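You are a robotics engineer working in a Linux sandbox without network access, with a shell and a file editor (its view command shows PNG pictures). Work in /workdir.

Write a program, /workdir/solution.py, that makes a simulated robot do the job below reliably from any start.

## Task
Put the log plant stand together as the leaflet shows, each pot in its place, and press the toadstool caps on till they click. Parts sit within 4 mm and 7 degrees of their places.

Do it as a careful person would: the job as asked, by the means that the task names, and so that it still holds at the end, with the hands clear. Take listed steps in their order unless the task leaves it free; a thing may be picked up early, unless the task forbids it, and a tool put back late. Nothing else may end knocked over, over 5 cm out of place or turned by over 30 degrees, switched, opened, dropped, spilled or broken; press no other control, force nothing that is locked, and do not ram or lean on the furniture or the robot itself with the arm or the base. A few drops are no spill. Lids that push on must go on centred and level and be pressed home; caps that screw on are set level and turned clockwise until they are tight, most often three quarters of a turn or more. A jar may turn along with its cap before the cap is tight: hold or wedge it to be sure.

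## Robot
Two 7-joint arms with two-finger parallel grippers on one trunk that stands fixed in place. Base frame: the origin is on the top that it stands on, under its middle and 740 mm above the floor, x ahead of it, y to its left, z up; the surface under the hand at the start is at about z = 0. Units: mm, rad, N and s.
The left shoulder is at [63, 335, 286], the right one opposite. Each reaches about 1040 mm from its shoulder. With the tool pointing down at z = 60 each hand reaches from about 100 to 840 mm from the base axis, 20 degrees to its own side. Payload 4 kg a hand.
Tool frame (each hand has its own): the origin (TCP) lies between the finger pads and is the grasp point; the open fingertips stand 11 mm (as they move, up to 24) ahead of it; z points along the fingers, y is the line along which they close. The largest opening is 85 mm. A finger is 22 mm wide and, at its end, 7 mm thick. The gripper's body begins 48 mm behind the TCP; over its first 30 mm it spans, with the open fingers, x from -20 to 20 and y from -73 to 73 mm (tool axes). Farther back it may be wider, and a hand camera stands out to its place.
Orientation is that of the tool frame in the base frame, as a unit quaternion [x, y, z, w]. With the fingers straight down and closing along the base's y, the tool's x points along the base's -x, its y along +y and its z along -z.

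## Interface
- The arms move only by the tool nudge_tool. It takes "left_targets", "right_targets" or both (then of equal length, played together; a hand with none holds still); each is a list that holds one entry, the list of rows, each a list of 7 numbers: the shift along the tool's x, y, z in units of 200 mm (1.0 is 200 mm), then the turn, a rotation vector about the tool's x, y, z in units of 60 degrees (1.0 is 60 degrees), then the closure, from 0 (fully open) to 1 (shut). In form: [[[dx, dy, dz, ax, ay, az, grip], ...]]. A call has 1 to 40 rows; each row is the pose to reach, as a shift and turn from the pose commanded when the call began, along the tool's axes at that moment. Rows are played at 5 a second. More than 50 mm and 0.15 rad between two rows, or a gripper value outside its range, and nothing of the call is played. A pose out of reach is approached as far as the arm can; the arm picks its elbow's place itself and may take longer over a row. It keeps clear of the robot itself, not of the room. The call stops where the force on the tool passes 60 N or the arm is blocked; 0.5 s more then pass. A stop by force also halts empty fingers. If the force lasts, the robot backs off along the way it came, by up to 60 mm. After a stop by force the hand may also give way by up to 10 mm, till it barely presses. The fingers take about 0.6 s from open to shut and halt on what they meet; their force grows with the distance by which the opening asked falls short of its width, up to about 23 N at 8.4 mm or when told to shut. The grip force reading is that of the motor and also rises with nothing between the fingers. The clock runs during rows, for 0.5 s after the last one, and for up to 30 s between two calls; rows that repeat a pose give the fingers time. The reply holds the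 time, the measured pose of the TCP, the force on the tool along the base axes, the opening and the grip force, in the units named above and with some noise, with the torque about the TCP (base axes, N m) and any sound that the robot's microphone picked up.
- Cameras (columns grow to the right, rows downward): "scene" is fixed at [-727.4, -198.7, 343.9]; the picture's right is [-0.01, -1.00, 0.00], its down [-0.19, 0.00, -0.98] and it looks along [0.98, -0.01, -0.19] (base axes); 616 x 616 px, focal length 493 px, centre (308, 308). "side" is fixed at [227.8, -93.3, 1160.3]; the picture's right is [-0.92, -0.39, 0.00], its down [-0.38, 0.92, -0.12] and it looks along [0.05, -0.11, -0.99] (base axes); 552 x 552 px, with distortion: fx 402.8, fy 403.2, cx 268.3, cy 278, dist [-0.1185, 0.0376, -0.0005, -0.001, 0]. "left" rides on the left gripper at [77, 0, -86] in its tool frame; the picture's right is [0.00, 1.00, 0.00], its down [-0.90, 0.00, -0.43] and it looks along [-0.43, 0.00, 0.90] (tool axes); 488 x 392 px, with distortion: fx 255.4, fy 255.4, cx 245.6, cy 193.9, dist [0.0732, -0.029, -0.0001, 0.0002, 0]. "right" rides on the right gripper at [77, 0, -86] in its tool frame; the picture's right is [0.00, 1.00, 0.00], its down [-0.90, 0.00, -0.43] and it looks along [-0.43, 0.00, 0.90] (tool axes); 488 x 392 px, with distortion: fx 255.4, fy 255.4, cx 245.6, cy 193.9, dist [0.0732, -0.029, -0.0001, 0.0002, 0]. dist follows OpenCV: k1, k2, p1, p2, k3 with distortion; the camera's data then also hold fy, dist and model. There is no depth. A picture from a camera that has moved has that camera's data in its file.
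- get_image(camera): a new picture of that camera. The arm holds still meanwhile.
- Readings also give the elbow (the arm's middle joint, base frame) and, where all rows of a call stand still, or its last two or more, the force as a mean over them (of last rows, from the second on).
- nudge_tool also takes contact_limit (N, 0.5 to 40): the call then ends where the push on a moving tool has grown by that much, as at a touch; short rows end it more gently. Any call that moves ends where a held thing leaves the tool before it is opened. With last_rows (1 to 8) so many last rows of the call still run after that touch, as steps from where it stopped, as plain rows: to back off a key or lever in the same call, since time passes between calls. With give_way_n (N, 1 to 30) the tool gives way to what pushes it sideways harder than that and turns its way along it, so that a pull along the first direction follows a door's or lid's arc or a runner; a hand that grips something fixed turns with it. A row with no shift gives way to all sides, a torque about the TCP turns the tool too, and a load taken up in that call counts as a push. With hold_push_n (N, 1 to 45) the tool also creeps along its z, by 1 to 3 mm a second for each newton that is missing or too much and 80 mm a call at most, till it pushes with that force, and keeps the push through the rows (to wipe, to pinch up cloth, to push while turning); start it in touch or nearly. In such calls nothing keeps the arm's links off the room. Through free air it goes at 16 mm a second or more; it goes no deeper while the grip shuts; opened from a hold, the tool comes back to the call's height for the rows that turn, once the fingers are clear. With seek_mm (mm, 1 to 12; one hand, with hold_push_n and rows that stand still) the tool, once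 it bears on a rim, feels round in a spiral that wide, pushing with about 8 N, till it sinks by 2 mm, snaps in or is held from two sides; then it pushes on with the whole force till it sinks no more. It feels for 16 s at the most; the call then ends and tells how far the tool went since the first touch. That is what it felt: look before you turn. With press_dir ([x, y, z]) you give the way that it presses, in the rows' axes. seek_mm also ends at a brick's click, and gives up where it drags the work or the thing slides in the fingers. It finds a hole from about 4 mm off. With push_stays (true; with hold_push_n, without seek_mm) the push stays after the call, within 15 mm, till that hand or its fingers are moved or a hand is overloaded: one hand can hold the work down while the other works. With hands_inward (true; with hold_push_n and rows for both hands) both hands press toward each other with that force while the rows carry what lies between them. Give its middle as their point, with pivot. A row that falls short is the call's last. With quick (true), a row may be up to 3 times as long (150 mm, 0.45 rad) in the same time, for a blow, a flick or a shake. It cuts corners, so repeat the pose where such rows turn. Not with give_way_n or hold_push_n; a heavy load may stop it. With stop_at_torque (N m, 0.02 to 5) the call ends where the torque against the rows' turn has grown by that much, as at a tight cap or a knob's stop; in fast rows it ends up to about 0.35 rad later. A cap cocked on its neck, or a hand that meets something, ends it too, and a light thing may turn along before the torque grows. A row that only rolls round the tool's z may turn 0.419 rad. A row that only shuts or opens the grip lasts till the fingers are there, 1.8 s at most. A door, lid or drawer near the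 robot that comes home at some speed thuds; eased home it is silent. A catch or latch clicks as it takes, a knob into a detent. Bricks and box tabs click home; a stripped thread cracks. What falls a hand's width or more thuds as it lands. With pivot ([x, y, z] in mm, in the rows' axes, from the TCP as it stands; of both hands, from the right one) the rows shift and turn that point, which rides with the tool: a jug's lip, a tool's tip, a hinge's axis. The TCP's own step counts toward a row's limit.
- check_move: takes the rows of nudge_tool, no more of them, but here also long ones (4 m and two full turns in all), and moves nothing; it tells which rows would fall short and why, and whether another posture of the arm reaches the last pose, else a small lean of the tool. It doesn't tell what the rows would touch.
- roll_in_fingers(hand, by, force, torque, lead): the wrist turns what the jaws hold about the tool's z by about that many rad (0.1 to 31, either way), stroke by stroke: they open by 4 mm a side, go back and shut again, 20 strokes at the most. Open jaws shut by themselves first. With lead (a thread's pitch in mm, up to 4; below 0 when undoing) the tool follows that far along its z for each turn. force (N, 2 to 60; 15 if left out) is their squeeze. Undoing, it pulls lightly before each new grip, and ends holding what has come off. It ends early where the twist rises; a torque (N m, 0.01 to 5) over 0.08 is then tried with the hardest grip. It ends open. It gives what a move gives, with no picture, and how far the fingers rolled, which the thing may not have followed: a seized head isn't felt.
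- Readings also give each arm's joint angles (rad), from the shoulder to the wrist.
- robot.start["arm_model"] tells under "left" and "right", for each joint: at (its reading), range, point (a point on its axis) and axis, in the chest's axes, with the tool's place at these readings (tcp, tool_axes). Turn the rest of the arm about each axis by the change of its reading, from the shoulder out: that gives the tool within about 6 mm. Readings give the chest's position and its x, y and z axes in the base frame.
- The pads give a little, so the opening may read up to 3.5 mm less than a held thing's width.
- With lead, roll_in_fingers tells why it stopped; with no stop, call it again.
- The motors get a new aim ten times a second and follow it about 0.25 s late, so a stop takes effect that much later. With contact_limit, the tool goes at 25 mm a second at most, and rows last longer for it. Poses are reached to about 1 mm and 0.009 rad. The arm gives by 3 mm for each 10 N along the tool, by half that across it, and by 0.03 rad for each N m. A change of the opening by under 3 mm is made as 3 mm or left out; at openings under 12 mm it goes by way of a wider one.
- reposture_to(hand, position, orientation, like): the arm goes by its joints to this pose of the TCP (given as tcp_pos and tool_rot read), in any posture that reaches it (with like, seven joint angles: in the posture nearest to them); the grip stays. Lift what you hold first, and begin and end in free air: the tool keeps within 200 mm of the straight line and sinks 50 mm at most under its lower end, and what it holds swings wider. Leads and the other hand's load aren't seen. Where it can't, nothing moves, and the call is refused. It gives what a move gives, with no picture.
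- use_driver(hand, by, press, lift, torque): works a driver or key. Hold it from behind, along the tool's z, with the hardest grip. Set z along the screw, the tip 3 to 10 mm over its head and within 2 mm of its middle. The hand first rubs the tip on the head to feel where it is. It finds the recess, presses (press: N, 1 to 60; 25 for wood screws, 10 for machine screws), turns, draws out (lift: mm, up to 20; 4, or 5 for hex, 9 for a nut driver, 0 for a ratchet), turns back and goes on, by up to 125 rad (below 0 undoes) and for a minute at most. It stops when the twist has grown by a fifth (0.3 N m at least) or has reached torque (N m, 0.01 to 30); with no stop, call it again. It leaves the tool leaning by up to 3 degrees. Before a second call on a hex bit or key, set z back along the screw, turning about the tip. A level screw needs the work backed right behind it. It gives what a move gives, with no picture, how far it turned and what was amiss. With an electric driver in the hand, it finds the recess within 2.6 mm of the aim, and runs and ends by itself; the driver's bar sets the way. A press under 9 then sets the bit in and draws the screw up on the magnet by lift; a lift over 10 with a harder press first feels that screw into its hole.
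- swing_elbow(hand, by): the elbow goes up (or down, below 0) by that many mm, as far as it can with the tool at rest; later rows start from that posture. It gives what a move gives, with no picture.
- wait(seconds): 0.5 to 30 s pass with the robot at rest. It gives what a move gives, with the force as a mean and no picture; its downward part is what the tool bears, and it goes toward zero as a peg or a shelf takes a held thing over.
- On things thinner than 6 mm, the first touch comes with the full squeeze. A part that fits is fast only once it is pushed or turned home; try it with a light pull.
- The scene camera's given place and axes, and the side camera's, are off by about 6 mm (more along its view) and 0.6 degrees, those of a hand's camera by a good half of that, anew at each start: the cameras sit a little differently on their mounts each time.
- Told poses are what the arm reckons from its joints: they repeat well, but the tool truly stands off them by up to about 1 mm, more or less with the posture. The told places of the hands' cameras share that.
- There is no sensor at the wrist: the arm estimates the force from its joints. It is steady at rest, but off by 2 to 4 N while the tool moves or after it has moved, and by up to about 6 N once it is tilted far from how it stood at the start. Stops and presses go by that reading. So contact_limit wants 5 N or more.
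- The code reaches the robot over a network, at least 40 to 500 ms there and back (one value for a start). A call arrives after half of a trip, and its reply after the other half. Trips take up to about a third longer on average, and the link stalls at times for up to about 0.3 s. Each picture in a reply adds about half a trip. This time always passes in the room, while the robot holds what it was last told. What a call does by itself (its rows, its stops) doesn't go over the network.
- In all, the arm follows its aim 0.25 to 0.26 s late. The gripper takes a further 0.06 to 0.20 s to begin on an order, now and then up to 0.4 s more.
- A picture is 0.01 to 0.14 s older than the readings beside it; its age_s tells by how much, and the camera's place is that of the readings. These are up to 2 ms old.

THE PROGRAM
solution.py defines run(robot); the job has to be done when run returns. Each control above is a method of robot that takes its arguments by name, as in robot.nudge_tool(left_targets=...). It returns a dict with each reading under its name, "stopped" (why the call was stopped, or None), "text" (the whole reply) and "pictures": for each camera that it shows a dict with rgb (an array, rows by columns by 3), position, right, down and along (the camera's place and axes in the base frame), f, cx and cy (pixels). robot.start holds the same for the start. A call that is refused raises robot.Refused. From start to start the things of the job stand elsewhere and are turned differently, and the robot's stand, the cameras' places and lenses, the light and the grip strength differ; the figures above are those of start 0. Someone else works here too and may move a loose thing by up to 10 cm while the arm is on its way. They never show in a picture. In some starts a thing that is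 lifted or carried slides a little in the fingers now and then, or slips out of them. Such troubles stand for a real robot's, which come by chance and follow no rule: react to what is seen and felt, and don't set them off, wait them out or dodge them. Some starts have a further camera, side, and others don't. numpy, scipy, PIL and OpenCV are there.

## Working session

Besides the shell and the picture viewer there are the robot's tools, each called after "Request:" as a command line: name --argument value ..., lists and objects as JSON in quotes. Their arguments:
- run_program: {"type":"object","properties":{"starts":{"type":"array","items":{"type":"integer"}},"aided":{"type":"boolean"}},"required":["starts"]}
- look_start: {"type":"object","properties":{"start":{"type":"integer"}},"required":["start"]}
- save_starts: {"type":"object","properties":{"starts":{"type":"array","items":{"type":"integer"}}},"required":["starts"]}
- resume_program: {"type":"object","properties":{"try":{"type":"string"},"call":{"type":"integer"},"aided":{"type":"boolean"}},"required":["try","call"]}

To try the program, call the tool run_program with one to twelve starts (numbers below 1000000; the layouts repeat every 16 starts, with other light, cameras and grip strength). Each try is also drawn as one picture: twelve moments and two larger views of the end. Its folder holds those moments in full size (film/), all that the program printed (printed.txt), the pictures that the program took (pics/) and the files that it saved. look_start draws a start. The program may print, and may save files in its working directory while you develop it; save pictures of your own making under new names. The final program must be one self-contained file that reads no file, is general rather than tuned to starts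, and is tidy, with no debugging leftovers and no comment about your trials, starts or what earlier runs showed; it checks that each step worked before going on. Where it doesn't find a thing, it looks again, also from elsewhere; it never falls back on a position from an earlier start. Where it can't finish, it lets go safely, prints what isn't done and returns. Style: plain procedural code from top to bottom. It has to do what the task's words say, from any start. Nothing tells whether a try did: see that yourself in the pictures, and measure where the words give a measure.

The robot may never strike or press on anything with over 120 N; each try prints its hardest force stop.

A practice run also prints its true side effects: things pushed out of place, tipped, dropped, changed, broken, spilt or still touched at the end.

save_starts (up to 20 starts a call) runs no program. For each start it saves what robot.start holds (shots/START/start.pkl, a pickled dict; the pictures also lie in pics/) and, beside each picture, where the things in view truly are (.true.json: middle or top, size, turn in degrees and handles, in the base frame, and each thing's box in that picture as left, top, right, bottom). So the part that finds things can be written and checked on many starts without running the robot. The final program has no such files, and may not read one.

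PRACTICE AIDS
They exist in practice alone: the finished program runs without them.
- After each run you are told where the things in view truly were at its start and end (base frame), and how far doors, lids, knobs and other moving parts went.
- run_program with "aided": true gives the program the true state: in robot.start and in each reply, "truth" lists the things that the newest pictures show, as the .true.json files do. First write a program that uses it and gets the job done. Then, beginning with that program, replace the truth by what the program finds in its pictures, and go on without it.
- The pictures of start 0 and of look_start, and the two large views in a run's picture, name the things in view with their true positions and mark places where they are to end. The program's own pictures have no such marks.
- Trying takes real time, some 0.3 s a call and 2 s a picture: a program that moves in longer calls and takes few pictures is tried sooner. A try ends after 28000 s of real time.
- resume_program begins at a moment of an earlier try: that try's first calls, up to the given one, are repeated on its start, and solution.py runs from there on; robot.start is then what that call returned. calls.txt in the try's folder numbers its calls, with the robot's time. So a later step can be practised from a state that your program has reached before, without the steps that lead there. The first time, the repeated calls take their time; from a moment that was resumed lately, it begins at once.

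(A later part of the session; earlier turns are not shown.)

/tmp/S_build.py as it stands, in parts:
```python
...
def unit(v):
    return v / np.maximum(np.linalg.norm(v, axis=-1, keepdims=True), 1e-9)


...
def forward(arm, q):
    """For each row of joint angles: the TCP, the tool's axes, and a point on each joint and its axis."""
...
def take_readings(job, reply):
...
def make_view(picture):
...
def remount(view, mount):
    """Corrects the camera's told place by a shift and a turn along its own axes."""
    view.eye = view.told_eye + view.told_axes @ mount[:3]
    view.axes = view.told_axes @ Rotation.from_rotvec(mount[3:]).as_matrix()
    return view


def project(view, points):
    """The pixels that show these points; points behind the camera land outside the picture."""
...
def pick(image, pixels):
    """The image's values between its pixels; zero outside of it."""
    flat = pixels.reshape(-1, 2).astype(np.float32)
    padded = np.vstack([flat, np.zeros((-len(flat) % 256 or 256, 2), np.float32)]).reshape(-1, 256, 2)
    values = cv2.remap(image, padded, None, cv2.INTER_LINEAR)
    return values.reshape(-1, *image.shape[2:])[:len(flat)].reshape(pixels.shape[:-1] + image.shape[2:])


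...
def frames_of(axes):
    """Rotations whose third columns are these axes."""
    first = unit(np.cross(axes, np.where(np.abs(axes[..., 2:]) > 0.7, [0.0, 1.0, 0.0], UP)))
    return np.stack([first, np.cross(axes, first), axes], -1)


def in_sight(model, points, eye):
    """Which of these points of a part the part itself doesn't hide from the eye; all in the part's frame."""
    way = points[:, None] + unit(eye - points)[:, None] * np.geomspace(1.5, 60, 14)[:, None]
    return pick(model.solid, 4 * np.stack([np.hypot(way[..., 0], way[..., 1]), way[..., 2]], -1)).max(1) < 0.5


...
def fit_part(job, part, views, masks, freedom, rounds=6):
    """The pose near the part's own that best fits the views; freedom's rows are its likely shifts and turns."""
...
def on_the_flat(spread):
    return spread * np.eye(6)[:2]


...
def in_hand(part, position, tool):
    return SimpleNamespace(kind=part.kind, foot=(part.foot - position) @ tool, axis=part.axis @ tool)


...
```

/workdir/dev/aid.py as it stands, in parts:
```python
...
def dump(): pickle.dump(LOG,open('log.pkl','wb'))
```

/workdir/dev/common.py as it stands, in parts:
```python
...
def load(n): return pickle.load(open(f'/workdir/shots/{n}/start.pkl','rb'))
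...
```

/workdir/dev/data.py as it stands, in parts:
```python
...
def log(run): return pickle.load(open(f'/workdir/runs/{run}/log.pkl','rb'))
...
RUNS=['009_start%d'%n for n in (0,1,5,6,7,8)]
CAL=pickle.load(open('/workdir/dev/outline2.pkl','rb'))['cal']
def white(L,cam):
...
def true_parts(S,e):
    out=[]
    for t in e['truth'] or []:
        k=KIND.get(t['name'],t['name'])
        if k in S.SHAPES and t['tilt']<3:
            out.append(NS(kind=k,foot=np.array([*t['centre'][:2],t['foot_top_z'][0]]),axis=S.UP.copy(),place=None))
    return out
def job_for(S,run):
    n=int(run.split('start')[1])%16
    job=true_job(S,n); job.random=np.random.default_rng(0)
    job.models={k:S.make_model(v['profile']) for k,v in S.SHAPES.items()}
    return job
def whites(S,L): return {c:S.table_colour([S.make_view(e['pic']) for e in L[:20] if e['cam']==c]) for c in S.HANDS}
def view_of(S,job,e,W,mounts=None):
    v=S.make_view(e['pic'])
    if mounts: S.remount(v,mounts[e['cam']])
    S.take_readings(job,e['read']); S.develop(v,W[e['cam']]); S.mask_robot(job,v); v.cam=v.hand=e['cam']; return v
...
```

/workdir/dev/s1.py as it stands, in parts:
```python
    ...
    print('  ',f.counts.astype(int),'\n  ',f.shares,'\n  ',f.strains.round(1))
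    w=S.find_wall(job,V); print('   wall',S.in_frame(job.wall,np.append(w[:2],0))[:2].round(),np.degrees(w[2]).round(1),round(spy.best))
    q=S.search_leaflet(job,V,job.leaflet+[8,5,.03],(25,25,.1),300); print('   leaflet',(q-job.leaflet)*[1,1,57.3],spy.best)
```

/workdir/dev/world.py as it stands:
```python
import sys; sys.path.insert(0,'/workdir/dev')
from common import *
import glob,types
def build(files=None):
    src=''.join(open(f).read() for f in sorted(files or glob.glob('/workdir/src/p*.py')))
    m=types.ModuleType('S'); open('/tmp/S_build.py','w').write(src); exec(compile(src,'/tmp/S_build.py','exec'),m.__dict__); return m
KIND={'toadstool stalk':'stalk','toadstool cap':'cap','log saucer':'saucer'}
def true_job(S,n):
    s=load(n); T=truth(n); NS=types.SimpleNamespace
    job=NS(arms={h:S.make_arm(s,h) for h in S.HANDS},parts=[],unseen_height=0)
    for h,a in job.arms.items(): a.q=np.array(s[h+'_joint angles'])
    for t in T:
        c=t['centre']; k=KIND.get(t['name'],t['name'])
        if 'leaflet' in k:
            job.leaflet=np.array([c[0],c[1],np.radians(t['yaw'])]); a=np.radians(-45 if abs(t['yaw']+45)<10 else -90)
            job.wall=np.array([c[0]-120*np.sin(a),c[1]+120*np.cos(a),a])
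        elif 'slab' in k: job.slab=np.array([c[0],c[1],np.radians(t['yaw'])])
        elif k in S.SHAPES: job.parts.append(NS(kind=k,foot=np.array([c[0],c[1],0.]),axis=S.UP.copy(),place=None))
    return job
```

```bash
cd /workdir/dev && cat > f4.py <<'E'
from data import *
import time,collections
S=build(); H=collections.defaultdict(list)
def detail(v):
    g=np.log(v.rgb+10); return cv2.GaussianBlur(g,(0,0),float(sys.argv[1]))-cv2.GaussianBlur(g,(0,0),float(sys.argv[2]))
for run in RUNS:
    L=log(run); job=job_for(S,run); W=whites(S,L); ref=None
    for i,e in enumerate(L):
        stage=e['tag'].split(' ')[-1]; kind=' '.join(e['tag'].split(' ')[:-1])
        if stage not in ('shut','held','over'): continue
        v=view_of(S,job,e,W,CAL[run][1]); arm=job.arms[e['cam']]; A=true_parts(S,e)
        P=[p for p in A if p.kind==kind]
        if not P: continue
        p=min(P,key=lambda p:np.linalg.norm(p.foot-arm.position))
        if np.linalg.norm(p.foot[:2]-arm.position[:2])>60: continue
        k=kind.split(' ')[-1]; one=np.ones_like(v.free)
        if stage=='shut':
            f=S.fit_part(job,p,[v],[one],S.on_the_flat(2)); m=job.models[kind]; fr=S.frames_of(f.axis); eye=(v.eye-f.foot)@fr
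            F=m.faces[np.sum(m.faces[:,3:6]*S.unit(eye-m.faces[:,:3]),1)>0.25,:3]; F=F[S.in_sight(m,F,eye)]
            pts=f.foot+F@fr.T
            ref=(S.in_hand(f,arm.position,arm.rot),kind,(pts-arm.position)@arm.rot,S.pick(detail(v),S.project(v,pts)),(p.foot-arm.position)@arm.rot)
        else:
            if ref is None or ref[1]!=kind: continue
            s=np.arange(-6,30,.25); now=S.pick(detail(v),S.project(v,arm.position+ref[2]@arm.rot.T-s[:,None,None]*S.UP)).reshape(len(s),-1)
            a=ref[3].ravel(); a=a-a.mean(); now=now-now.mean(1,keepdims=True); c=now@a/np.linalg.norm(a)/np.linalg.norm(now,axis=1); j=c.argmax()
            tr=(arm.position+arm.rot@ref[4]-p.foot)[2]; H[k].append([s[j],c[j],c[np.abs(s-s[j])>4].max(),len(ref[2])])
            if abs(s[j])>0.6 or c[j]<0.5: print(run,i,e['tag'],s[j],c[j].round(2),'truth',tr.round(1))
np.set_printoptions(linewidth=200,suppress=True,precision=2)
for k in H: a=np.array(H[k]); print(k,np.percentile(a,[0,50,100],axis=0).T.tolist().__repr__()[:0],np.percentile(a,[0,50,100],axis=0).T.round(2).tolist())
E
python f4.py 1 3; python f4.py 1.5 5 | tail -5
```

```text
009_start0 23 stalk held -1.25 0.78 truth 0.4
009_start0 24 stalk over -1.25 0.65 truth -0.3
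009_start0 29 stalk held 1.25 0.59 truth 0.1
009_start0 42 cap over 1.25 0.88 truth 0.6
009_start0 48 short log over 0.5 0.5 truth 0.1
009_start0 53 medium log held 0.5 0.22 truth 0.4
009_start0 54 medium log over 1.25 0.01 truth 0.3
009_start0 60 tall log over -1.0 0.6 truth -0.0
009_start0 71 saucer held 0.0 0.5 truth 0.0
009_start0 77 white pot held 1.5 0.27 truth 0.4
009_start0 78 white pot over 1.25 0.56 truth 0.2
009_start0 83 orange pot held 0.0 0.34 truth 0.5
009_start1 29 stalk held 0.75 0.53 truth 0.2
009_start1 30 stalk over 2.75 0.32 truth 1.0
009_start1 35 cap held -1.0 0.72 truth -0.1
009_start1 36 cap over -0.75 0.73 truth -0.3
009_start1 41 cap held 0.75 0.61 truth 0.5
009_start1 48 short log over 1.0 0.79 truth 0.6
009_start1 59 tall log held -0.75 0.72 truth 0.4
009_start1 60 tall log over 2.0 0.61 truth 0.7
009_start1 84 blue pot over -0.75 0.71 truth -0.5
009_start1 96 orange pot over -1.0 0.82 truth -0.0
009_start5 18 stalk held -0.75 0.74 truth -0.2
009_start5 30 cap held 2.5 0.72 truth 0.4
009_start5 31 cap over 2.25 0.64 truth 0.9
009_start5 38 cap held 7.5 0.19 truth -0.2
009_start5 39 cap over 0.25 0.17 truth 0.0
009_start5 44 short log held -1.0 0.67 truth -0.2
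009_start5 56 tall log held 1.0 0.86 truth -0.5
009_start5 62 saucer held 0.75 0.88 truth 1.2
009_start5 68 saucer held 0.75 0.77 truth 0.1
009_start5 69 saucer over 1.25 0.66 truth 0.3
009_start5 74 saucer held 2.25 0.26 truth -0.2
009_start5 75 saucer over 1.75 0.3 truth 0.3
009_start5 80 blue pot held 0.5 0.3 truth -0.5
009_start5 81 blue pot over 0.0 0.27 truth -0.7
009_start5 86 white pot held 1.25 0.74 truth -0.1
009_start5 87 white pot over 0.75 0.78 truth 0.1
009_start5 92 orange pot held 1.5 0.71 truth -0.4
009_start5 93 orange pot over 1.25 0.71 truth -0.1
009_start6 21 stalk held -1.0 0.85 truth -0.7
009_start6 22 stalk over 5.75 0.48 truth 0.4
009_start6 28 stalk over 1.5 0.78 truth 0.1
009_start6 33 cap held -1.0 0.76 truth 0.0
009_start6 51 medium log held -1.0 0.89 truth -0.8
009_start6 52 medium log over 0.75 0.66 truth 1.2
009_start6 57 tall log held -1.0 0.9 truth -0.8
009_start6 58 tall log over 0.75 0.76 truth 0.6
009_start6 69 saucer held -0.75 0.8 truth -0.3
009_start6 70 saucer over -0.75 0.67 truth 0.1
009_start6 82 saucer held 1.0 0.47 truth -0.5
009_start6 83 saucer over 1.25 0.42 truth -0.3
009_start6 88 blue pot held 23.25 0.14 truth -0.2
009_start6 89 blue pot over -2.75 0.13 truth -0.2
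009_start6 94 white pot held -2.0 0.73 truth 0.3
009_start6 95 white pot over -1.75 0.69 truth -0.3
009_start7 22 stalk held 1.0 0.53 truth 0.0
009_start7 23 stalk over 0.75 0.67 truth -0.4
009_start7 29 stalk over 1.75 0.65 truth 0.1
009_start7 35 cap over 0.75 0.65 truth 0.6
009_start7 40 cap held -1.0 0.68 truth 0.3
009_start7 41 cap over -0.75 0.58 truth -0.5
009_start7 58 tall log held -1.25 0.68 truth -0.8
009_start7 59 tall log over -1.25 0.75 truth -0.4
009_start7 70 saucer held 6.75 0.83 truth 7.1
009_start7 71 saucer over 7.0 0.67 truth 7.1
009_start7 83 saucer held 1.5 0.53 truth -0.2
009_start7 84 saucer over 1.5 0.51 truth 0.1
009_start7 89 blue pot held 2.5 0.39 truth 0.2
009_start7 90 blue pot over 3.5 0.48 truth 0.4
009_start7 109 orange pot held -1.75 0.13 truth -0.1
009_start7 110 orange pot over -0.75 0.26 truth 1.1
009_start8 29 stalk held 17.75 0.12 truth 0.2
009_start8 30 stalk over 17.0 0.07 truth -0.5
009_start8 53 medium log held -1.5 0.47 truth -0.1
009_start8 54 medium log over -1.75 0.58 truth -0.3
009_start8 59 tall log held -0.75 0.8 truth 0.2
009_start8 60 tall log over -1.25 0.79 truth -0.2
009_start8 65 saucer held 1.25 0.76 truth 0.3
009_start8 66 saucer over 1.0 0.76 truth 0.1
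009_start8 72 saucer over -1.0 0.62 truth -0.4
009_start8 77 saucer held 1.75 0.51 truth 0.7
009_start8 78 saucer over 1.5 0.53 truth -0.2
009_start8 83 blue pot held 0.25 0.42 truth 0.4
009_start8 84 blue pot over 0.5 0.5 truth 0.4
009_start8 89 white pot held 2.75 0.54 truth 0.4
009_start8 90 white pot over 3.0 0.53 truth -0.2
009_start8 95 orange pot held 1.0 0.78 truth -0.1
stalk  [[-1.25, 0.5, 17.75], [0.07, 0.68, 0.89], [0.05, 0.45, 0.65], [115.0, 120.0, 129.0]]
cap  [[-1.0, 0.0, 7.5], [0.17, 0.73, 0.91], [0.01, 0.12, 0.24], [150.0, 179.5, 194.0]]
log  [[-1.75, 0.0, 2.0], [0.01, 0.7, 0.92], [-0.05, 0.35, 0.62], [281.0, 399.0, 497.0]]
saucer  [[-1.0, 0.5, 7.0], [0.26, 0.66, 0.88], [0.07, 0.13, 0.21], [378.0, 475.0, 489.0]]
pot  [[-2.75, 0.38, 23.25], [0.13, 0.66, 0.82], [0.04, 0.11, 0.35], [256.0, 334.0, 386.0]]
stalk  [[-1.25, 0.25, 16.0], [0.02, 0.78, 0.93], [-0.0, 0.54, 0.66], [115.0, 120.0, 129.0]]
cap  [[-1.25, 0.25, 16.75], [0.15, 0.75, 0.94], [0.0, 0.18, 0.31], [150.0, 179.5, 194.0]]
log  [[-1.5, 0.0, 2.5], [0.19, 0.75, 0.94], [0.08, 0.43, 0.68], [281.0, 399.0, 497.0]]
saucer  [[-1.25, 0.38, 7.25], [0.4, 0.7, 0.87], [0.05, 0.14, 0.4], [378.0, 475.0, 489.0]]
pot  [[-3.75, 0.25, 3.5], [0.15, 0.7, 0.87], [0.04, 0.17, 0.52], [256.0, 334.0, 386.0]]
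```

```bash
cd /workdir/dev && python - <<'E'
from data import *
S=build(); s=load(0); np.set_printoptions(precision=5,suppress=True)
for n in (0,5,9):
  s=load(n)
  for h in S.HANDS:
    v=S.make_view(s['pictures'][h]); R=Rotation.from_quat(s[h+'_tool_rot']).as_matrix(); print((v.eye-s[h+'_tcp_pos'])@R,(R.T@v.axes)[:,2],(R.T@v.axes)[:,0],v.eye,v.axes[:,2])
L=log('009_start5'); D=[]
for e in L:
    if e['cam'] in S.HANDS:
        v=S.make_view(e['pic']); h=e['cam']; R=Rotation.from_quat(e['read'][h+'_tool_rot']).as_matrix(); D.append([*((v.eye-e['read'][h+'_tcp_pos'])@R),*(R.T@v.axes)[:,2],(R.T@v.axes)[0,0]])
D=np.array(D); print(np.median(D,0),D.std(0))
E
```

```text
[ 76.50085  -0.347   -86.     ] [-0.4304   0.00064  0.9027 ] [-0.0002  1.     -0.0008] [466.3 -28.3 372.8] [ 0.4304  0.0015 -0.9027]
[ 76.99747   1.42599 -85.99747] [-0.4301  -0.00107  0.9028 ] [0.0001 1.     0.0012] [ 358.7 -536.2  397.7] [ 0.4301  0.0016 -0.9028]
[ 76.2  -0.8 -86.2] [-0.4304  0.0007  0.9026] [ 0.0015  1.     -0.0001] [466.8 -10.3 426.2] [ 0.4304  0.0007 -0.9026]
[ 76.72885   1.5     -85.65363] [-0.4303   0.0012   0.90266] [ 0.0017  1.     -0.0004] [ 334.7 -628.2  365.4] [ 0.4321  0.0012 -0.9018]
[ 76.3   0.6 -85.8] [-0.4274 -0.0003  0.9042] [0.     1.     0.0003] [375.1 -86.2 392.4] [ 0.4274 -0.0003 -0.9042]
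[ 78.2  -0.7 -85.2] [-0.4281 -0.0009  0.9037] [-0.0001  1.      0.0008] [ 358.8 -630.9  389.9] [ 0.4281 -0.0009 -0.9037]
[ 76.94294  -0.21457 -85.93182  -0.42972   0.00065   0.90297   0.00104] [0.91102 0.90626 0.39238 0.00112 0.00117 0.00054 0.00097]
```

```bash
cd /workdir/dev && python - <<'E'
from data import *
S=build(); np.set_printoptions(precision=2,suppress=True,linewidth=200)
run='009_start5'; L=log(run); job=job_for(S,run)
for i,e in list(enumerate(L))[15:34]:
    if e['cam'] in S.HANDS:
        v=S.make_view(e['pic']); h=e['cam']; S.take_readings(job,e['read']); a=job.arms[h]; t,R=(x[0] for x in S.forward(a,a.q)[:2])
        ax=np.array([[0,-0.9027,-0.4302],[1,0,0],[0,-0.4302,0.9027]]); Rc=v.axes@ax.T; tc=v.eye-Rc@S.CAMERA_AT
        P=[p for p in true_parts(S,e) if p.kind in e['tag']]; p=min(P,key=lambda p:np.linalg.norm(p.foot-a.position)) if P else None
        print(i,'%-12s'%e['tag'],h[0],'cam-read',tc-a.position,'fk-read',t-a.position,'rot',Rotation.from_matrix(Rc@a.rot.T).as_rotvec()*1000,'' if p is None else ((p.foot-a.position)@a.rot,(p.foot-tc)@Rc))
E
```

```text
15 stalk hover  l cam-read [ 0.35 -0.51  0.17] fk-read [-1.1  -0.06  0.19] rot [-0.14 -2.24  0.99] (array([ -0.36,  -0.09, 117.  ]), array([ -0.3 ,   0.72, 117.17]))
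16 stalk open   l cam-read [ 0.37 -0.23  0.37] fk-read [ 0.38  0.71 -0.07] rot [-0.96 -0.36  3.34] (array([ 0.07,  0.07, 26.4 ]), array([ 0.16,  0.52, 26.77]))
17 stalk shut   l cam-read [ 0.19 -0.34  0.17] fk-read [0.64 0.05 0.59] rot [-0.47 -2.46  0.8 ] (array([-0.54, -0.52, 26.8 ]), array([-0.62, -0.08, 26.97]))
18 stalk held   l cam-read [ 0.78 -0.53  0.11] fk-read [ 0.02 -0.25  0.51] rot [-0.2  -0.64  1.81] (array([ 0.02,  0.06, 26.6 ]), array([ 0.65,  0.79, 26.71]))
19 stalk over   l cam-read [0.63 0.06 0.07] fk-read [-0.93  0.28  0.07] rot [-0.36 -0.13  1.8 ] (array([ 0.34,  0.04, 26.6 ]), array([ 0.97,  0.16, 26.67]))
20 stalk after  l cam-read [ 0.66 -0.43  0.2 ] fk-read [0.2  0.04 0.48] rot [-0.03 -2.46  1.87] (array([ -1.35,  -0.75, 117.29]), array([ -0.55,  -0.08, 117.5 ]))
21 stalk hover  l cam-read [-0.09 -0.68  0.04] fk-read [ 0.17  0.04 -0.38] rot [ 1.03 -1.06  1.28] (array([ 25.73,  -0.32, 115.88]), array([ 25.7 ,  -0.89, 115.93]))
22 stalk open   l cam-read [-0.29 -0.49  0.34] fk-read [ 0.61 -0.08  0.48] rot [-0.71 -1.06  1.75] (array([ 2.75,  0.16, 28.56]), array([ 3.09, -0.36, 28.81]))
23 stalk shut   l cam-read [-0.19 -0.4   0.24] fk-read [0.71 0.12 0.18] rot [ 1.03 -1.06  1.48] (array([ 2.92, -0.1 , 28.82]), array([ 3.14, -0.48, 29.01]))
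24 stalk held   l cam-read [-0.14 -0.61 -0.5 ] fk-read [ 0.7   0.2  -0.23] rot [ 1.14 -1.2  -0.45] (array([ 2.71, -0.31, 29.61]), array([ 2.38, -0.85, 29.17]))
25 stalk over   l cam-read [ 0.13 -0.36  0.29] fk-read [-0.34  0.14  0.42] rot [ 1.24 -1.28  0.35] (array([ 3.03, -0.69, 29.01]), array([ 2.81, -0.89, 29.36]))
26 stalk after  l cam-read [-0.18 -0.52 -0.28] fk-read [ 0.17 -0.13  0.6 ] rot [1.86 0.57 1.54] (array([ 26.79,   0.28, 116.31]), array([ 26.79,  -0.11, 116.03]))
27 cap hover    r cam-read [ 0.05  1.47 -0.58] fk-read [ 0.29 -0.39 -0.48] rot [0.76 0.14 1.8 ] (array([ 25.65,   0.02, 113.31]), array([ 26.53,   1.15, 112.48]))
28 cap open     r cam-read [-0.22  1.77 -0.13] fk-read [ 0.5  -0.16  0.36] rot [ 0.27 -0.11  1.6 ] (array([ 2.03,  0.01, 25.54]), array([ 3.35,  1.11, 25.05]))
29 cap shut     r cam-read [-0.24  1.78 -0.39] fk-read [ 0.5  -0.07  0.01] rot [-1.99 -1.    1.86] (array([ 3.02, -0.67, 25.7 ]), array([ 4.25,  0.4 , 24.96]))
30 cap held     r cam-read [ 0.25  1.54 -0.51] fk-read [-0.46  0.08 -0.07] rot [-0.52 -3.21  0.88] (array([ 2.77,  0.37, 26.17]), array([ 1.2 ,  0.84, 26.05]))
31 cap over     r cam-read [ 0.4   1.58 -0.44] fk-read [-0.25 -0.3   0.29] rot [-1.03 -1.27  1.88] (array([ 3.84,  0.11, 26.4 ]), array([ 2.22,  0.5 , 26.38]))
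32 cap after    r cam-read [ 0.26  1.32 -0.86] fk-read [ 0.21  0.19 -0.05] rot [-2.7  -0.08  0.32] (array([ 24.07,  -0.97, 108.97]), array([ 22.86,  -0.68, 108.41]))
33 cap hover    r cam-read [-0.08  1.19 -1.13] fk-read [-0.03 -0.2  -0.55] rot [ 0.81 -0.33  2.09] (array([ 25.91,  -1.08, 113.66]), array([ 24.57,  -0.4 , 112.85]))
```

```bash
cd /workdir && cd dev && python - <<'E'
s=open('data.py').read()
s=s.replace("""    v=S.make_view(e['pic'])
    if mounts: S.remount(v,mounts[e['cam']])
    S.take_readings(job,e['read']);""","""    v=S.make_view(e['pic']); S.take_readings(job,e['read']); a=job.arms[e['cam']]; v.told_eye=a.position+a.rot@S.CAMERA_AT
    S.remount(v,mounts[e['cam']] if mounts else np.zeros(6))
    S.take_readings(job,e['read']);""")
s=s.replace("CAL=pickle.load(open('/workdir/dev/outline2.pkl','rb'))['cal']","import os\nCAL=pickle.load(open('/workdir/dev/cal3.pkl','rb')) if os.path.exists('/workdir/dev/cal3.pkl') else pickle.load(open('/workdir/dev/outline2.pkl','rb'))['cal']")
open('data.py','w').write(s)
s=open('s1.py').read()
s=s.replace("    w=S.find_wall","    NEW[run]=(f.pose,dict(left=f.mounts[0],right=f.mounts[1])); continue\n    w=S.find_wall").replace("for run in RUNS:","NEW={}\nfor run in RUNS:")+"pickle.dump(NEW,open('cal3.pkl','wb'))\n"
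open('s1.py','w').write(s)
E
python s1.py | awk 'NR%6==2||NR%6==0' | cut -c1-130; python f4.py 1.2 4 | awk '$NF!~/^-?[0-9.]+$/ || ($(NF-3)>1.1||$(NF-3)<-1.1||$(NF-2)<0.4)'; python f3.py | grep -v -E "absent|after|hover|open" | cut -c1-150
```

```text
   [ 0.27 -0.17 -0.02] [-2.   -0.46 -8.27  0.81  1.59 -0.68] [0.08 2.02 2.04 0.82 0.69 0.59] 1.0
   [0.4 0.  1.1 1.  0.3 0.4 0.  0.  0.6 1.  1.  0.7 0.7 0.8 0.5 0.8 1.  0.5 1.1 0.6]
   [ 0.54 -0.48 -0.08] [ 5.44  2.34  3.71 -1.28 -0.26  2.05] [ 1.02  1.51  1.43  0.93 -1.19  0.03] 0.8
   [1.6 0.2 0.6 0.4 0.4 0.6 0.3 0.5 0.2 0.7 0.4 0.9 0.6 0.4 0.6 0.2 0.3 0.5 0.5 0.4]
   [ 0.23 -0.56 -0.24] [-0.23  2.51  4.63  1.43  0.84  4.19] [-0.27  0.86 -5.24  1.74 -0.33  1.8 ] 0.6
   [0.5 0.6 0.4 0.2 0.  1.1 0.6 0.8 1.1 0.9 1.1 0.2 0.6 0.3 0.7]
   [-0.11  0.11  0.52] [-0.47 -5.84 -0.62 -2.06  1.52 -0.53] [-2.06  1.29  1.54  1.86  1.02  0.92] 0.7
   [1.3 0.  0.  0.8 0.3 0.4 0.2 0.3 0.5 0.6 0.6 0.4 0.7 0.6 0.7 0.8 0.6 0.8]
   [-0.03 -0.67 -0.26] [-4.72  2.39  6.35  0.87 -0.13  1.69] [ 2.01  2.54 -0.92  1.16  2.3  -0.01] 0.7
   [0.3 0.5 0.5 0.4 0.6 0.2 0.5 0.5 0.2 0.3 0.3 0.5 0.2 0.6 0.4 0.4 0.5 0.4 0.4]
   [0.04 0.24 0.27] [-1.54 -0.78 -2.2   0.85 -1.78 -0.28] [ 0.87  0.09 -3.92  1.5   2.49  0.41] 0.8
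   [1.4 0.4 0.5 0.4 0.7 0.6 0.6 0.  0.8 0.7 0.7 0.8 0.7 1.  0.8 1.2 0.8 1.3 1.4 0.8]
009_start5 38 cap held 7.5 0.2 truth -0.2
009_start5 39 cap over 8.0 0.16 truth 0.0
009_start6 27 stalk held -1.25 0.71 truth 0.2
009_start7 70 saucer held 6.25 0.81 truth 7.1
009_start7 71 saucer over 6.25 0.69 truth 7.1
009_start7 90 blue pot over 1.75 0.64 truth 0.4
stalk  [[-1.25, 0.0, 1.0], [0.58, 0.79, 0.94], [0.21, 0.54, 0.66], [113.0, 120.0, 129.0]]
cap  [[-0.25, 0.25, 8.0], [0.16, 0.83, 0.94], [0.03, 0.14, 0.23], [148.0, 179.5, 194.0]]
log  [[-0.5, 0.0, 1.0], [0.61, 0.79, 0.94], [0.08, 0.45, 0.62], [281.0, 399.0, 501.0]]
saucer  [[-0.75, -0.25, 6.25], [0.62, 0.73, 0.88], [0.04, 0.13, 0.26], [378.0, 475.0, 489.0]]
pot  [[-0.5, 0.0, 1.75], [0.59, 0.75, 0.87], [0.02, 0.14, 0.49], [257.0, 332.5, 386.0]]
009_start5 38 cap held 2.6 truth 0.2
009_start5 39 cap over 2.2 truth -0.0
009_start7 70 saucer held -6.3 truth -7.1
009_start7 71 saucer over -6.3 truth -7.1
009_start7 90 blue pot over -2.0 truth -0.4
blue pot held         10 edges [0.68 0.85 1.18] col [0.08 0.19 0.31] sum [0.77 1.06 1.45] err 2.0
blue pot shut          5 edges [0.75 0.8  1.  ] col [0.32 0.36 0.5 ] sum [1.12 1.28 1.35] err 1.3
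cap held              24 edges [0.82 0.98 1.24] col [0.47 0.63 0.68] sum [1.39 1.61 1.89] err 2.6
cap shut              12 edges [0.22 1.07 1.31] col [-1.    0.63  0.68] sum [-0.78  1.72  1.92] err 2.3
log held              36 edges [0.58 0.94 1.22] col [0.06 0.47 0.89] sum [0.84 1.4  2.01] err 0.6
log shut              18 edges [0.76 1.05 1.26] col [0.27 0.54 0.86] sum [1.08 1.58 1.95] err 2.6
orange pot held       12 edges [0.8  0.85 1.  ] col [0.37 0.45 0.54] sum [1.25 1.33 1.42] err 0.8
orange pot shut        7 edges [0.78 0.91 0.96] col [0.3  0.35 0.57] sum [1.09 1.26 1.49] err 1.9
saucer held           34 edges [0.63 0.88 1.14] col [0.08 0.56 0.81] sum [0.74 1.37 1.74] err 6.3
saucer shut           19 edges [0.75 0.89 1.17] col [0.1  0.53 0.68] sum [0.85 1.41 1.75] err 1.8
stalk held            24 edges [0.45 0.83 1.1 ] col [-0.83  0.24  0.8 ] sum [0.01 1.07 1.64] err 0.8
stalk shut            12 edges [0.42 0.84 1.03] col [-0.24  0.35  0.8 ] sum [0.55 1.1  1.58] err 1.3
white pot held        10 edges [0.66 0.81 0.97] col [0.01 0.14 0.21] sum [0.8  0.95 1.13] err 0.9
white pot shut         6 edges [0.49 0.77 0.94] col [0.17 0.21 0.25] sum [0.67 1.   1.11] err 2.0
```

```bash
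cd /workdir && cat runs/00[4789]*/printed.txt | grep -o "\['[^]]*\]$" | sed 's/[0-9.]\+/N/g' | sort | uniq -c | sort -rn | head -20; grep -h -A3 "left the tool" runs/009_start7/printed.txt | cut -c1-220 | head -16; grep -h TOUCH runs/009*/printed.txt | awk '{print $2,$3}' | head -0
```

```text
     38 ['hardest press of base, trunk or arm so far: N N', 'stops so far: N']
     11 ['the left wrist leant on something, up to N N', 'hardest press of base, trunk or arm so far: N N', 'stops so far: N']
     11 ['heard: snap']
      9 ['the left upper arm leant on something, up to N N', 'hardest press of base, trunk or arm so far: N N', 'stops so far: N']
      3 ['the left wrist leant on something, up to N N', 'hardest press of base, trunk or arm so far: N N', 'stops so far: N', 'stopped in row N (left hand): the arm was blocked; the commanded pose is now the measured one']
      3 ['the left wrist leant on something, up to N N', 'hardest press of base, trunk or arm so far: N N', 'stops so far: N', 'stopped in row N (left hand): the arm was blocked (hand on something outside); the commanded pose is now the measured one']
      3 ['right hand out of reach, approached as far as the arm can: row N (row N: the arm would meet the other arm; short by N mm and N rad)', 'hardest press of base, trunk or arm so far: N N', 'stops so far: N']
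      2 ['the left upper arm leant on something, up to N N', 'hardest press of base, trunk or arm so far: N N', 'stops so far: N', 'stopped in row N (left hand): the arm was blocked; the commanded pose is now the measured one']
      2 ['the left upper arm leant on something, up to N N', 'hardest press of base, trunk or arm so far: N N', 'stops so far: N', 'stopped in row N (left hand): the arm was blocked (upper arm on something outside); the commanded pose is now the measured one']
      2 ['stopped in row N (right hand): the held thing left the tool; the commanded pose is now the measured one']
      1 ['the left upper arm leant on something, up to N N', 'hardest press of base, trunk or arm so far: N N', 'stops so far: N', 'stopped (left hand): the arm was blocked (upper arm on something outside); the commanded pose is now the measured one']
      1 ['stopped (right hand): the held thing left the tool; the commanded pose is now the measured one']
      1 ['stopped (left hand): the held thing left the tool; the commanded pose is now the measured one']
      1 ['right hand out of reach, approached as far as the arm can: row N (row N: joint N, N at its end (N is at the shoulder); short by N mm and N rad)', 'the left wrist leant on something, up to N N', 'hardest press of base, trunk or arm so far: N N', 'stops so far: N']
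      1 ['right hand out of reach, approached as far as the arm can: row N (row N: joint N, N at its end (N is at the shoulder); short by N mm and N rad)', 'the left upper arm leant on something, up to N N', 'hardest press of base, trunk or arm so far: N N', 'stops so far: N']
      1 ['heard: thud', 'stopped (right hand): the held thing left the tool; the commanded pose is now the measured one']
  282 nudge r 442.6 [659.5, -399.5, 113.3] F [0.1, 0.0, 0.1] T [0.06, 0.07, -0.08] gap 0.0 23.0   ['stopped in row 3 (right hand): the held thing left the tool; the commanded pose is now the measured one']
DROP saucer stopped in row 3 (right hand): the held thing left the tool; the commanded pose is now the measured one [ 659.5 -399.5  113.3]
  283 wait r 446.3 [659.5, -399.4, 113.2] F [0.2, 0.0, 0.1] T [0.07, 0.07, -0.09] gap 0.0 23.1  {'seconds': 3} 
  284 nudge r 447.4 [659.1, -399.0, 153.3] F [0.7, -0.4, -0.6] T [0.03, 0.08, 0.01] gap 85.3 0.1   
DROP landed {'name': 'log saucer', 'centre': [666.0, -384.0, 11.0], 'size': [58.0, 58.0, 22.0], 'yaw': -117.0, 'tilt': 0, 'foot_top_z': [0.0, 22.0]} [ 228. -426.   11.]
--
  338 repos r 509.9 [431.2, -180.4, 202.2] F [0.9, 0.5, 0.1] T [-0.12, 0.13, -0.15] gap 0.0 20.1 0.3  ['heard: thud', 'stopped (right hand): the held thing left the tool; the commanded pose is now the measured one']
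DROP white pot stopped (right hand): the held thing left the tool; the commanded pose is now the measured one [ 431.2 -180.4  202.2]
  339 wait r 513.6 [432.6, -182.6, 200.5] F [0.9, -0.4, -0.7] T [0.09, 0.15, -0.07] gap 0.0 20.3  {'seconds': 3} 
  340 nudge r 515.1 [432.7, -183.0, 240.1] F [-1.7, -1.3, 1.4] T [0.19, -0.27, -0.13] gap 85.3 0.0   
DROP landed {'name': 'white pot', 'centre': [357.0, -244.0, 21.0], 'size': [44.0, 44.0, 50.0], 'yaw': 64.0, 'tilt': 78, 'foot_top_z': [-14.0, 57.0]} [  40. -144.   21.]
--
  354 nudge r 528.4 [488.0, -550.3, 134.6] F [0.7, -1.1, 0.4] T [0.18, 0.09, -0.09] gap 0.0 20.6   ['stopped in row 3 (right hand): the held thing left the tool; the commanded pose is now the measured one']
DROP orange pot stopped in row 3 (right hand): the held thing left the tool; the commanded pose is now the measured one [ 488.  -550.3  134.6]
  355 wait r 532.2 [487.9, -550.5, 134.5] F [0.7, -1.1, 0.6] T [0.19, 0.09, -0.09] gap 0.0 20.7  {'seconds': 3} 
  356 nudge r 533.6 [487.8, -550.0, 174.4] F [-1.2, -1.0, -0.5] T [0.25, -0.21, -0.09] gap 85.3 0.2   
```

```bash
cd /workdir && ls -la . src dev && wc -l src/*.py
```

```text
.:
total 80
drwxr-xr-x  9 agent agent  4096 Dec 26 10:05 .
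drwxr-xr-x 22 root  root   4096 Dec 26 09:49 ..
drwxr-xr-x  2 agent agent  4096 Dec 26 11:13 dev
drwxr-xr-x  2 agent agent  4096 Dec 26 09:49 pics
drwxr-xr-x 17 agent agent  4096 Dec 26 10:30 runs
drwxr-xr-x 18 agent agent  4096 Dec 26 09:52 shots
-rw-r--r--  1 agent agent 35579 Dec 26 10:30 solution.py
drwxr-xr-x  2 agent agent  4096 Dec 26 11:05 src
drwxr-xr-x  3 agent agent  4096 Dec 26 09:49 start0
drwxr-xr-x  2 agent agent  4096 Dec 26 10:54 view

dev:
total 588
drwxr-xr-x 2 agent agent   4096 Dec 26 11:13 .
drwxr-xr-x 9 agent agent   4096 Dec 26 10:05 ..
-rw-r--r-- 1 agent agent   2450 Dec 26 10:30 aid.py
-rw-r--r-- 1 agent agent   2677 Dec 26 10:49 c1.py
-rw-r--r-- 1 agent agent    674 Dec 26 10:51 c2.py
-rw-r--r-- 1 agent agent   1109 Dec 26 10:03 cal1.py
-rw-r--r-- 1 agent agent    256 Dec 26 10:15 cal10.npy
-rw-r--r-- 1 agent agent   1851 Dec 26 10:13 cal2.py
-rw-r--r-- 1 agent agent   1531 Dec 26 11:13 cal3.pkl
-rw-r--r-- 1 agent agent    500 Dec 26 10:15 cal3.py
-rw-r--r-- 1 agent agent   1035 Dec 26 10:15 cal4.py
-rw-r--r-- 1 agent agent 407049 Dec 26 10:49 classes.pkl
-rw-r--r-- 1 agent agent   1190 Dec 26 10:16 col1.py
-rw-r--r-- 1 agent agent    838 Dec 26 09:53 common.py
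-rw-r--r-- 1 agent agent   2255 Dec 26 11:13 data.py
-rw-r--r-- 1 agent agent   1197 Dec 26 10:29 dist.py
-rw-r--r-- 1 agent agent    639 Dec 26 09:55 e1.py
-rw-r--r-- 1 agent agent   1420 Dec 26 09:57 e2.py
-rw-r--r-- 1 agent agent   1681 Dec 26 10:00 e3.py
-rw-r--r-- 1 agent agent   1569 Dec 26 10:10 e4.py
-rw-r--r-- 1 agent agent   3602 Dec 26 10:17 e5.py
-rw-r--r-- 1 agent agent   5185 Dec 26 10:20 e6.py
-rw-r--r-- 1 agent agent   6359 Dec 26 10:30 e7.py
-rw-r--r-- 1 agent agent   1801 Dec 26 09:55 exlib.py
-rw-r--r-- 1 agent agent   2208 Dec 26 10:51 f1.py
-rw-r--r-- 1 agent agent   2693 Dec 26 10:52 f2.py
-rw-r--r-- 1 agent agent   2461 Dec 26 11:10 f3.py
-rw-r--r-- 1 agent agent   2036 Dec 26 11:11 f4.py
-rw-r--r-- 1 agent agent   2211 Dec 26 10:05 feas.py
-rw-r--r-- 1 agent agent   1557 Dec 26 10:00 kin.py
-rw-r--r-- 1 agent agent   1398 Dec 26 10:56 l1.py
-rw-r--r-- 1 agent agent   1029 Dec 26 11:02 l2.py
-rw-r--r-- 1 agent agent   1075 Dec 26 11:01 l3.py
-rw-r--r-- 1 agent agent    869 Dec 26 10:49 m1.py
-rw-r--r-- 1 agent agent    808 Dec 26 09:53 mont.py
-rw-r--r-- 1 agent agent    670 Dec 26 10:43 o1.py
-rw-r--r-- 1 agent agent   3540 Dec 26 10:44 o2.py
-rw-r--r-- 1 agent agent    598 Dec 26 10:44 o3.py
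-rw-r--r-- 1 agent agent   2715 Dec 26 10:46 o4.py
-rw-r--r-- 1 agent agent   1866 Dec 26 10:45 outline.pkl
-rw-r--r-- 1 agent agent   1900 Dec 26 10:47 outline2.pkl
-rw-r--r-- 1 agent agent   1478 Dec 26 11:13 s1.py
-rw-r--r-- 1 agent agent   1120 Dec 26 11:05 s2.py
-rw-r--r-- 1 agent agent    377 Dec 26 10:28 v1.py
-rw-r--r-- 1 agent agent   1124 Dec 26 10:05 world.py
-rw-r--r-- 1 agent agent   3358 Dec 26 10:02 xl.py

src:
total 68
drwxr-xr-x 2 agent agent  4096 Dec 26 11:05 .
drwxr-xr-x 9 agent agent  4096 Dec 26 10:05 ..
-rw-r--r-- 1 agent agent  6008 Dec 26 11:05 p0_head.py
-rw-r--r-- 1 agent agent 11277 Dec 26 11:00 p1_arm.py
-rw-r--r-- 1 agent agent  8095 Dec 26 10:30 p2_move.py
-rw-r--r-- 1 agent agent  6323 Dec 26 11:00 p3a_view.py
-rw-r--r-- 1 agent agent  6737 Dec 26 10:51 p3b_model.py
-rw-r--r-- 1 agent agent  7502 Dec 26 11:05 p3c_room.py
-rw-r--r-- 1 agent agent  3896 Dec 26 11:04 p3d_parts.py
-rw-r--r-- 1 agent agent  3984 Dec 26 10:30 p4_plan.py
  118 src/p0_head.py
  229 src/p1_arm.py
  184 src/p2_move.py
  121 src/p3a_view.py
  127 src/p3b_model.py
  126 src/p3c_room.py
   76 src/p3d_parts.py
   77 src/p4_plan.py
 1058 total
```

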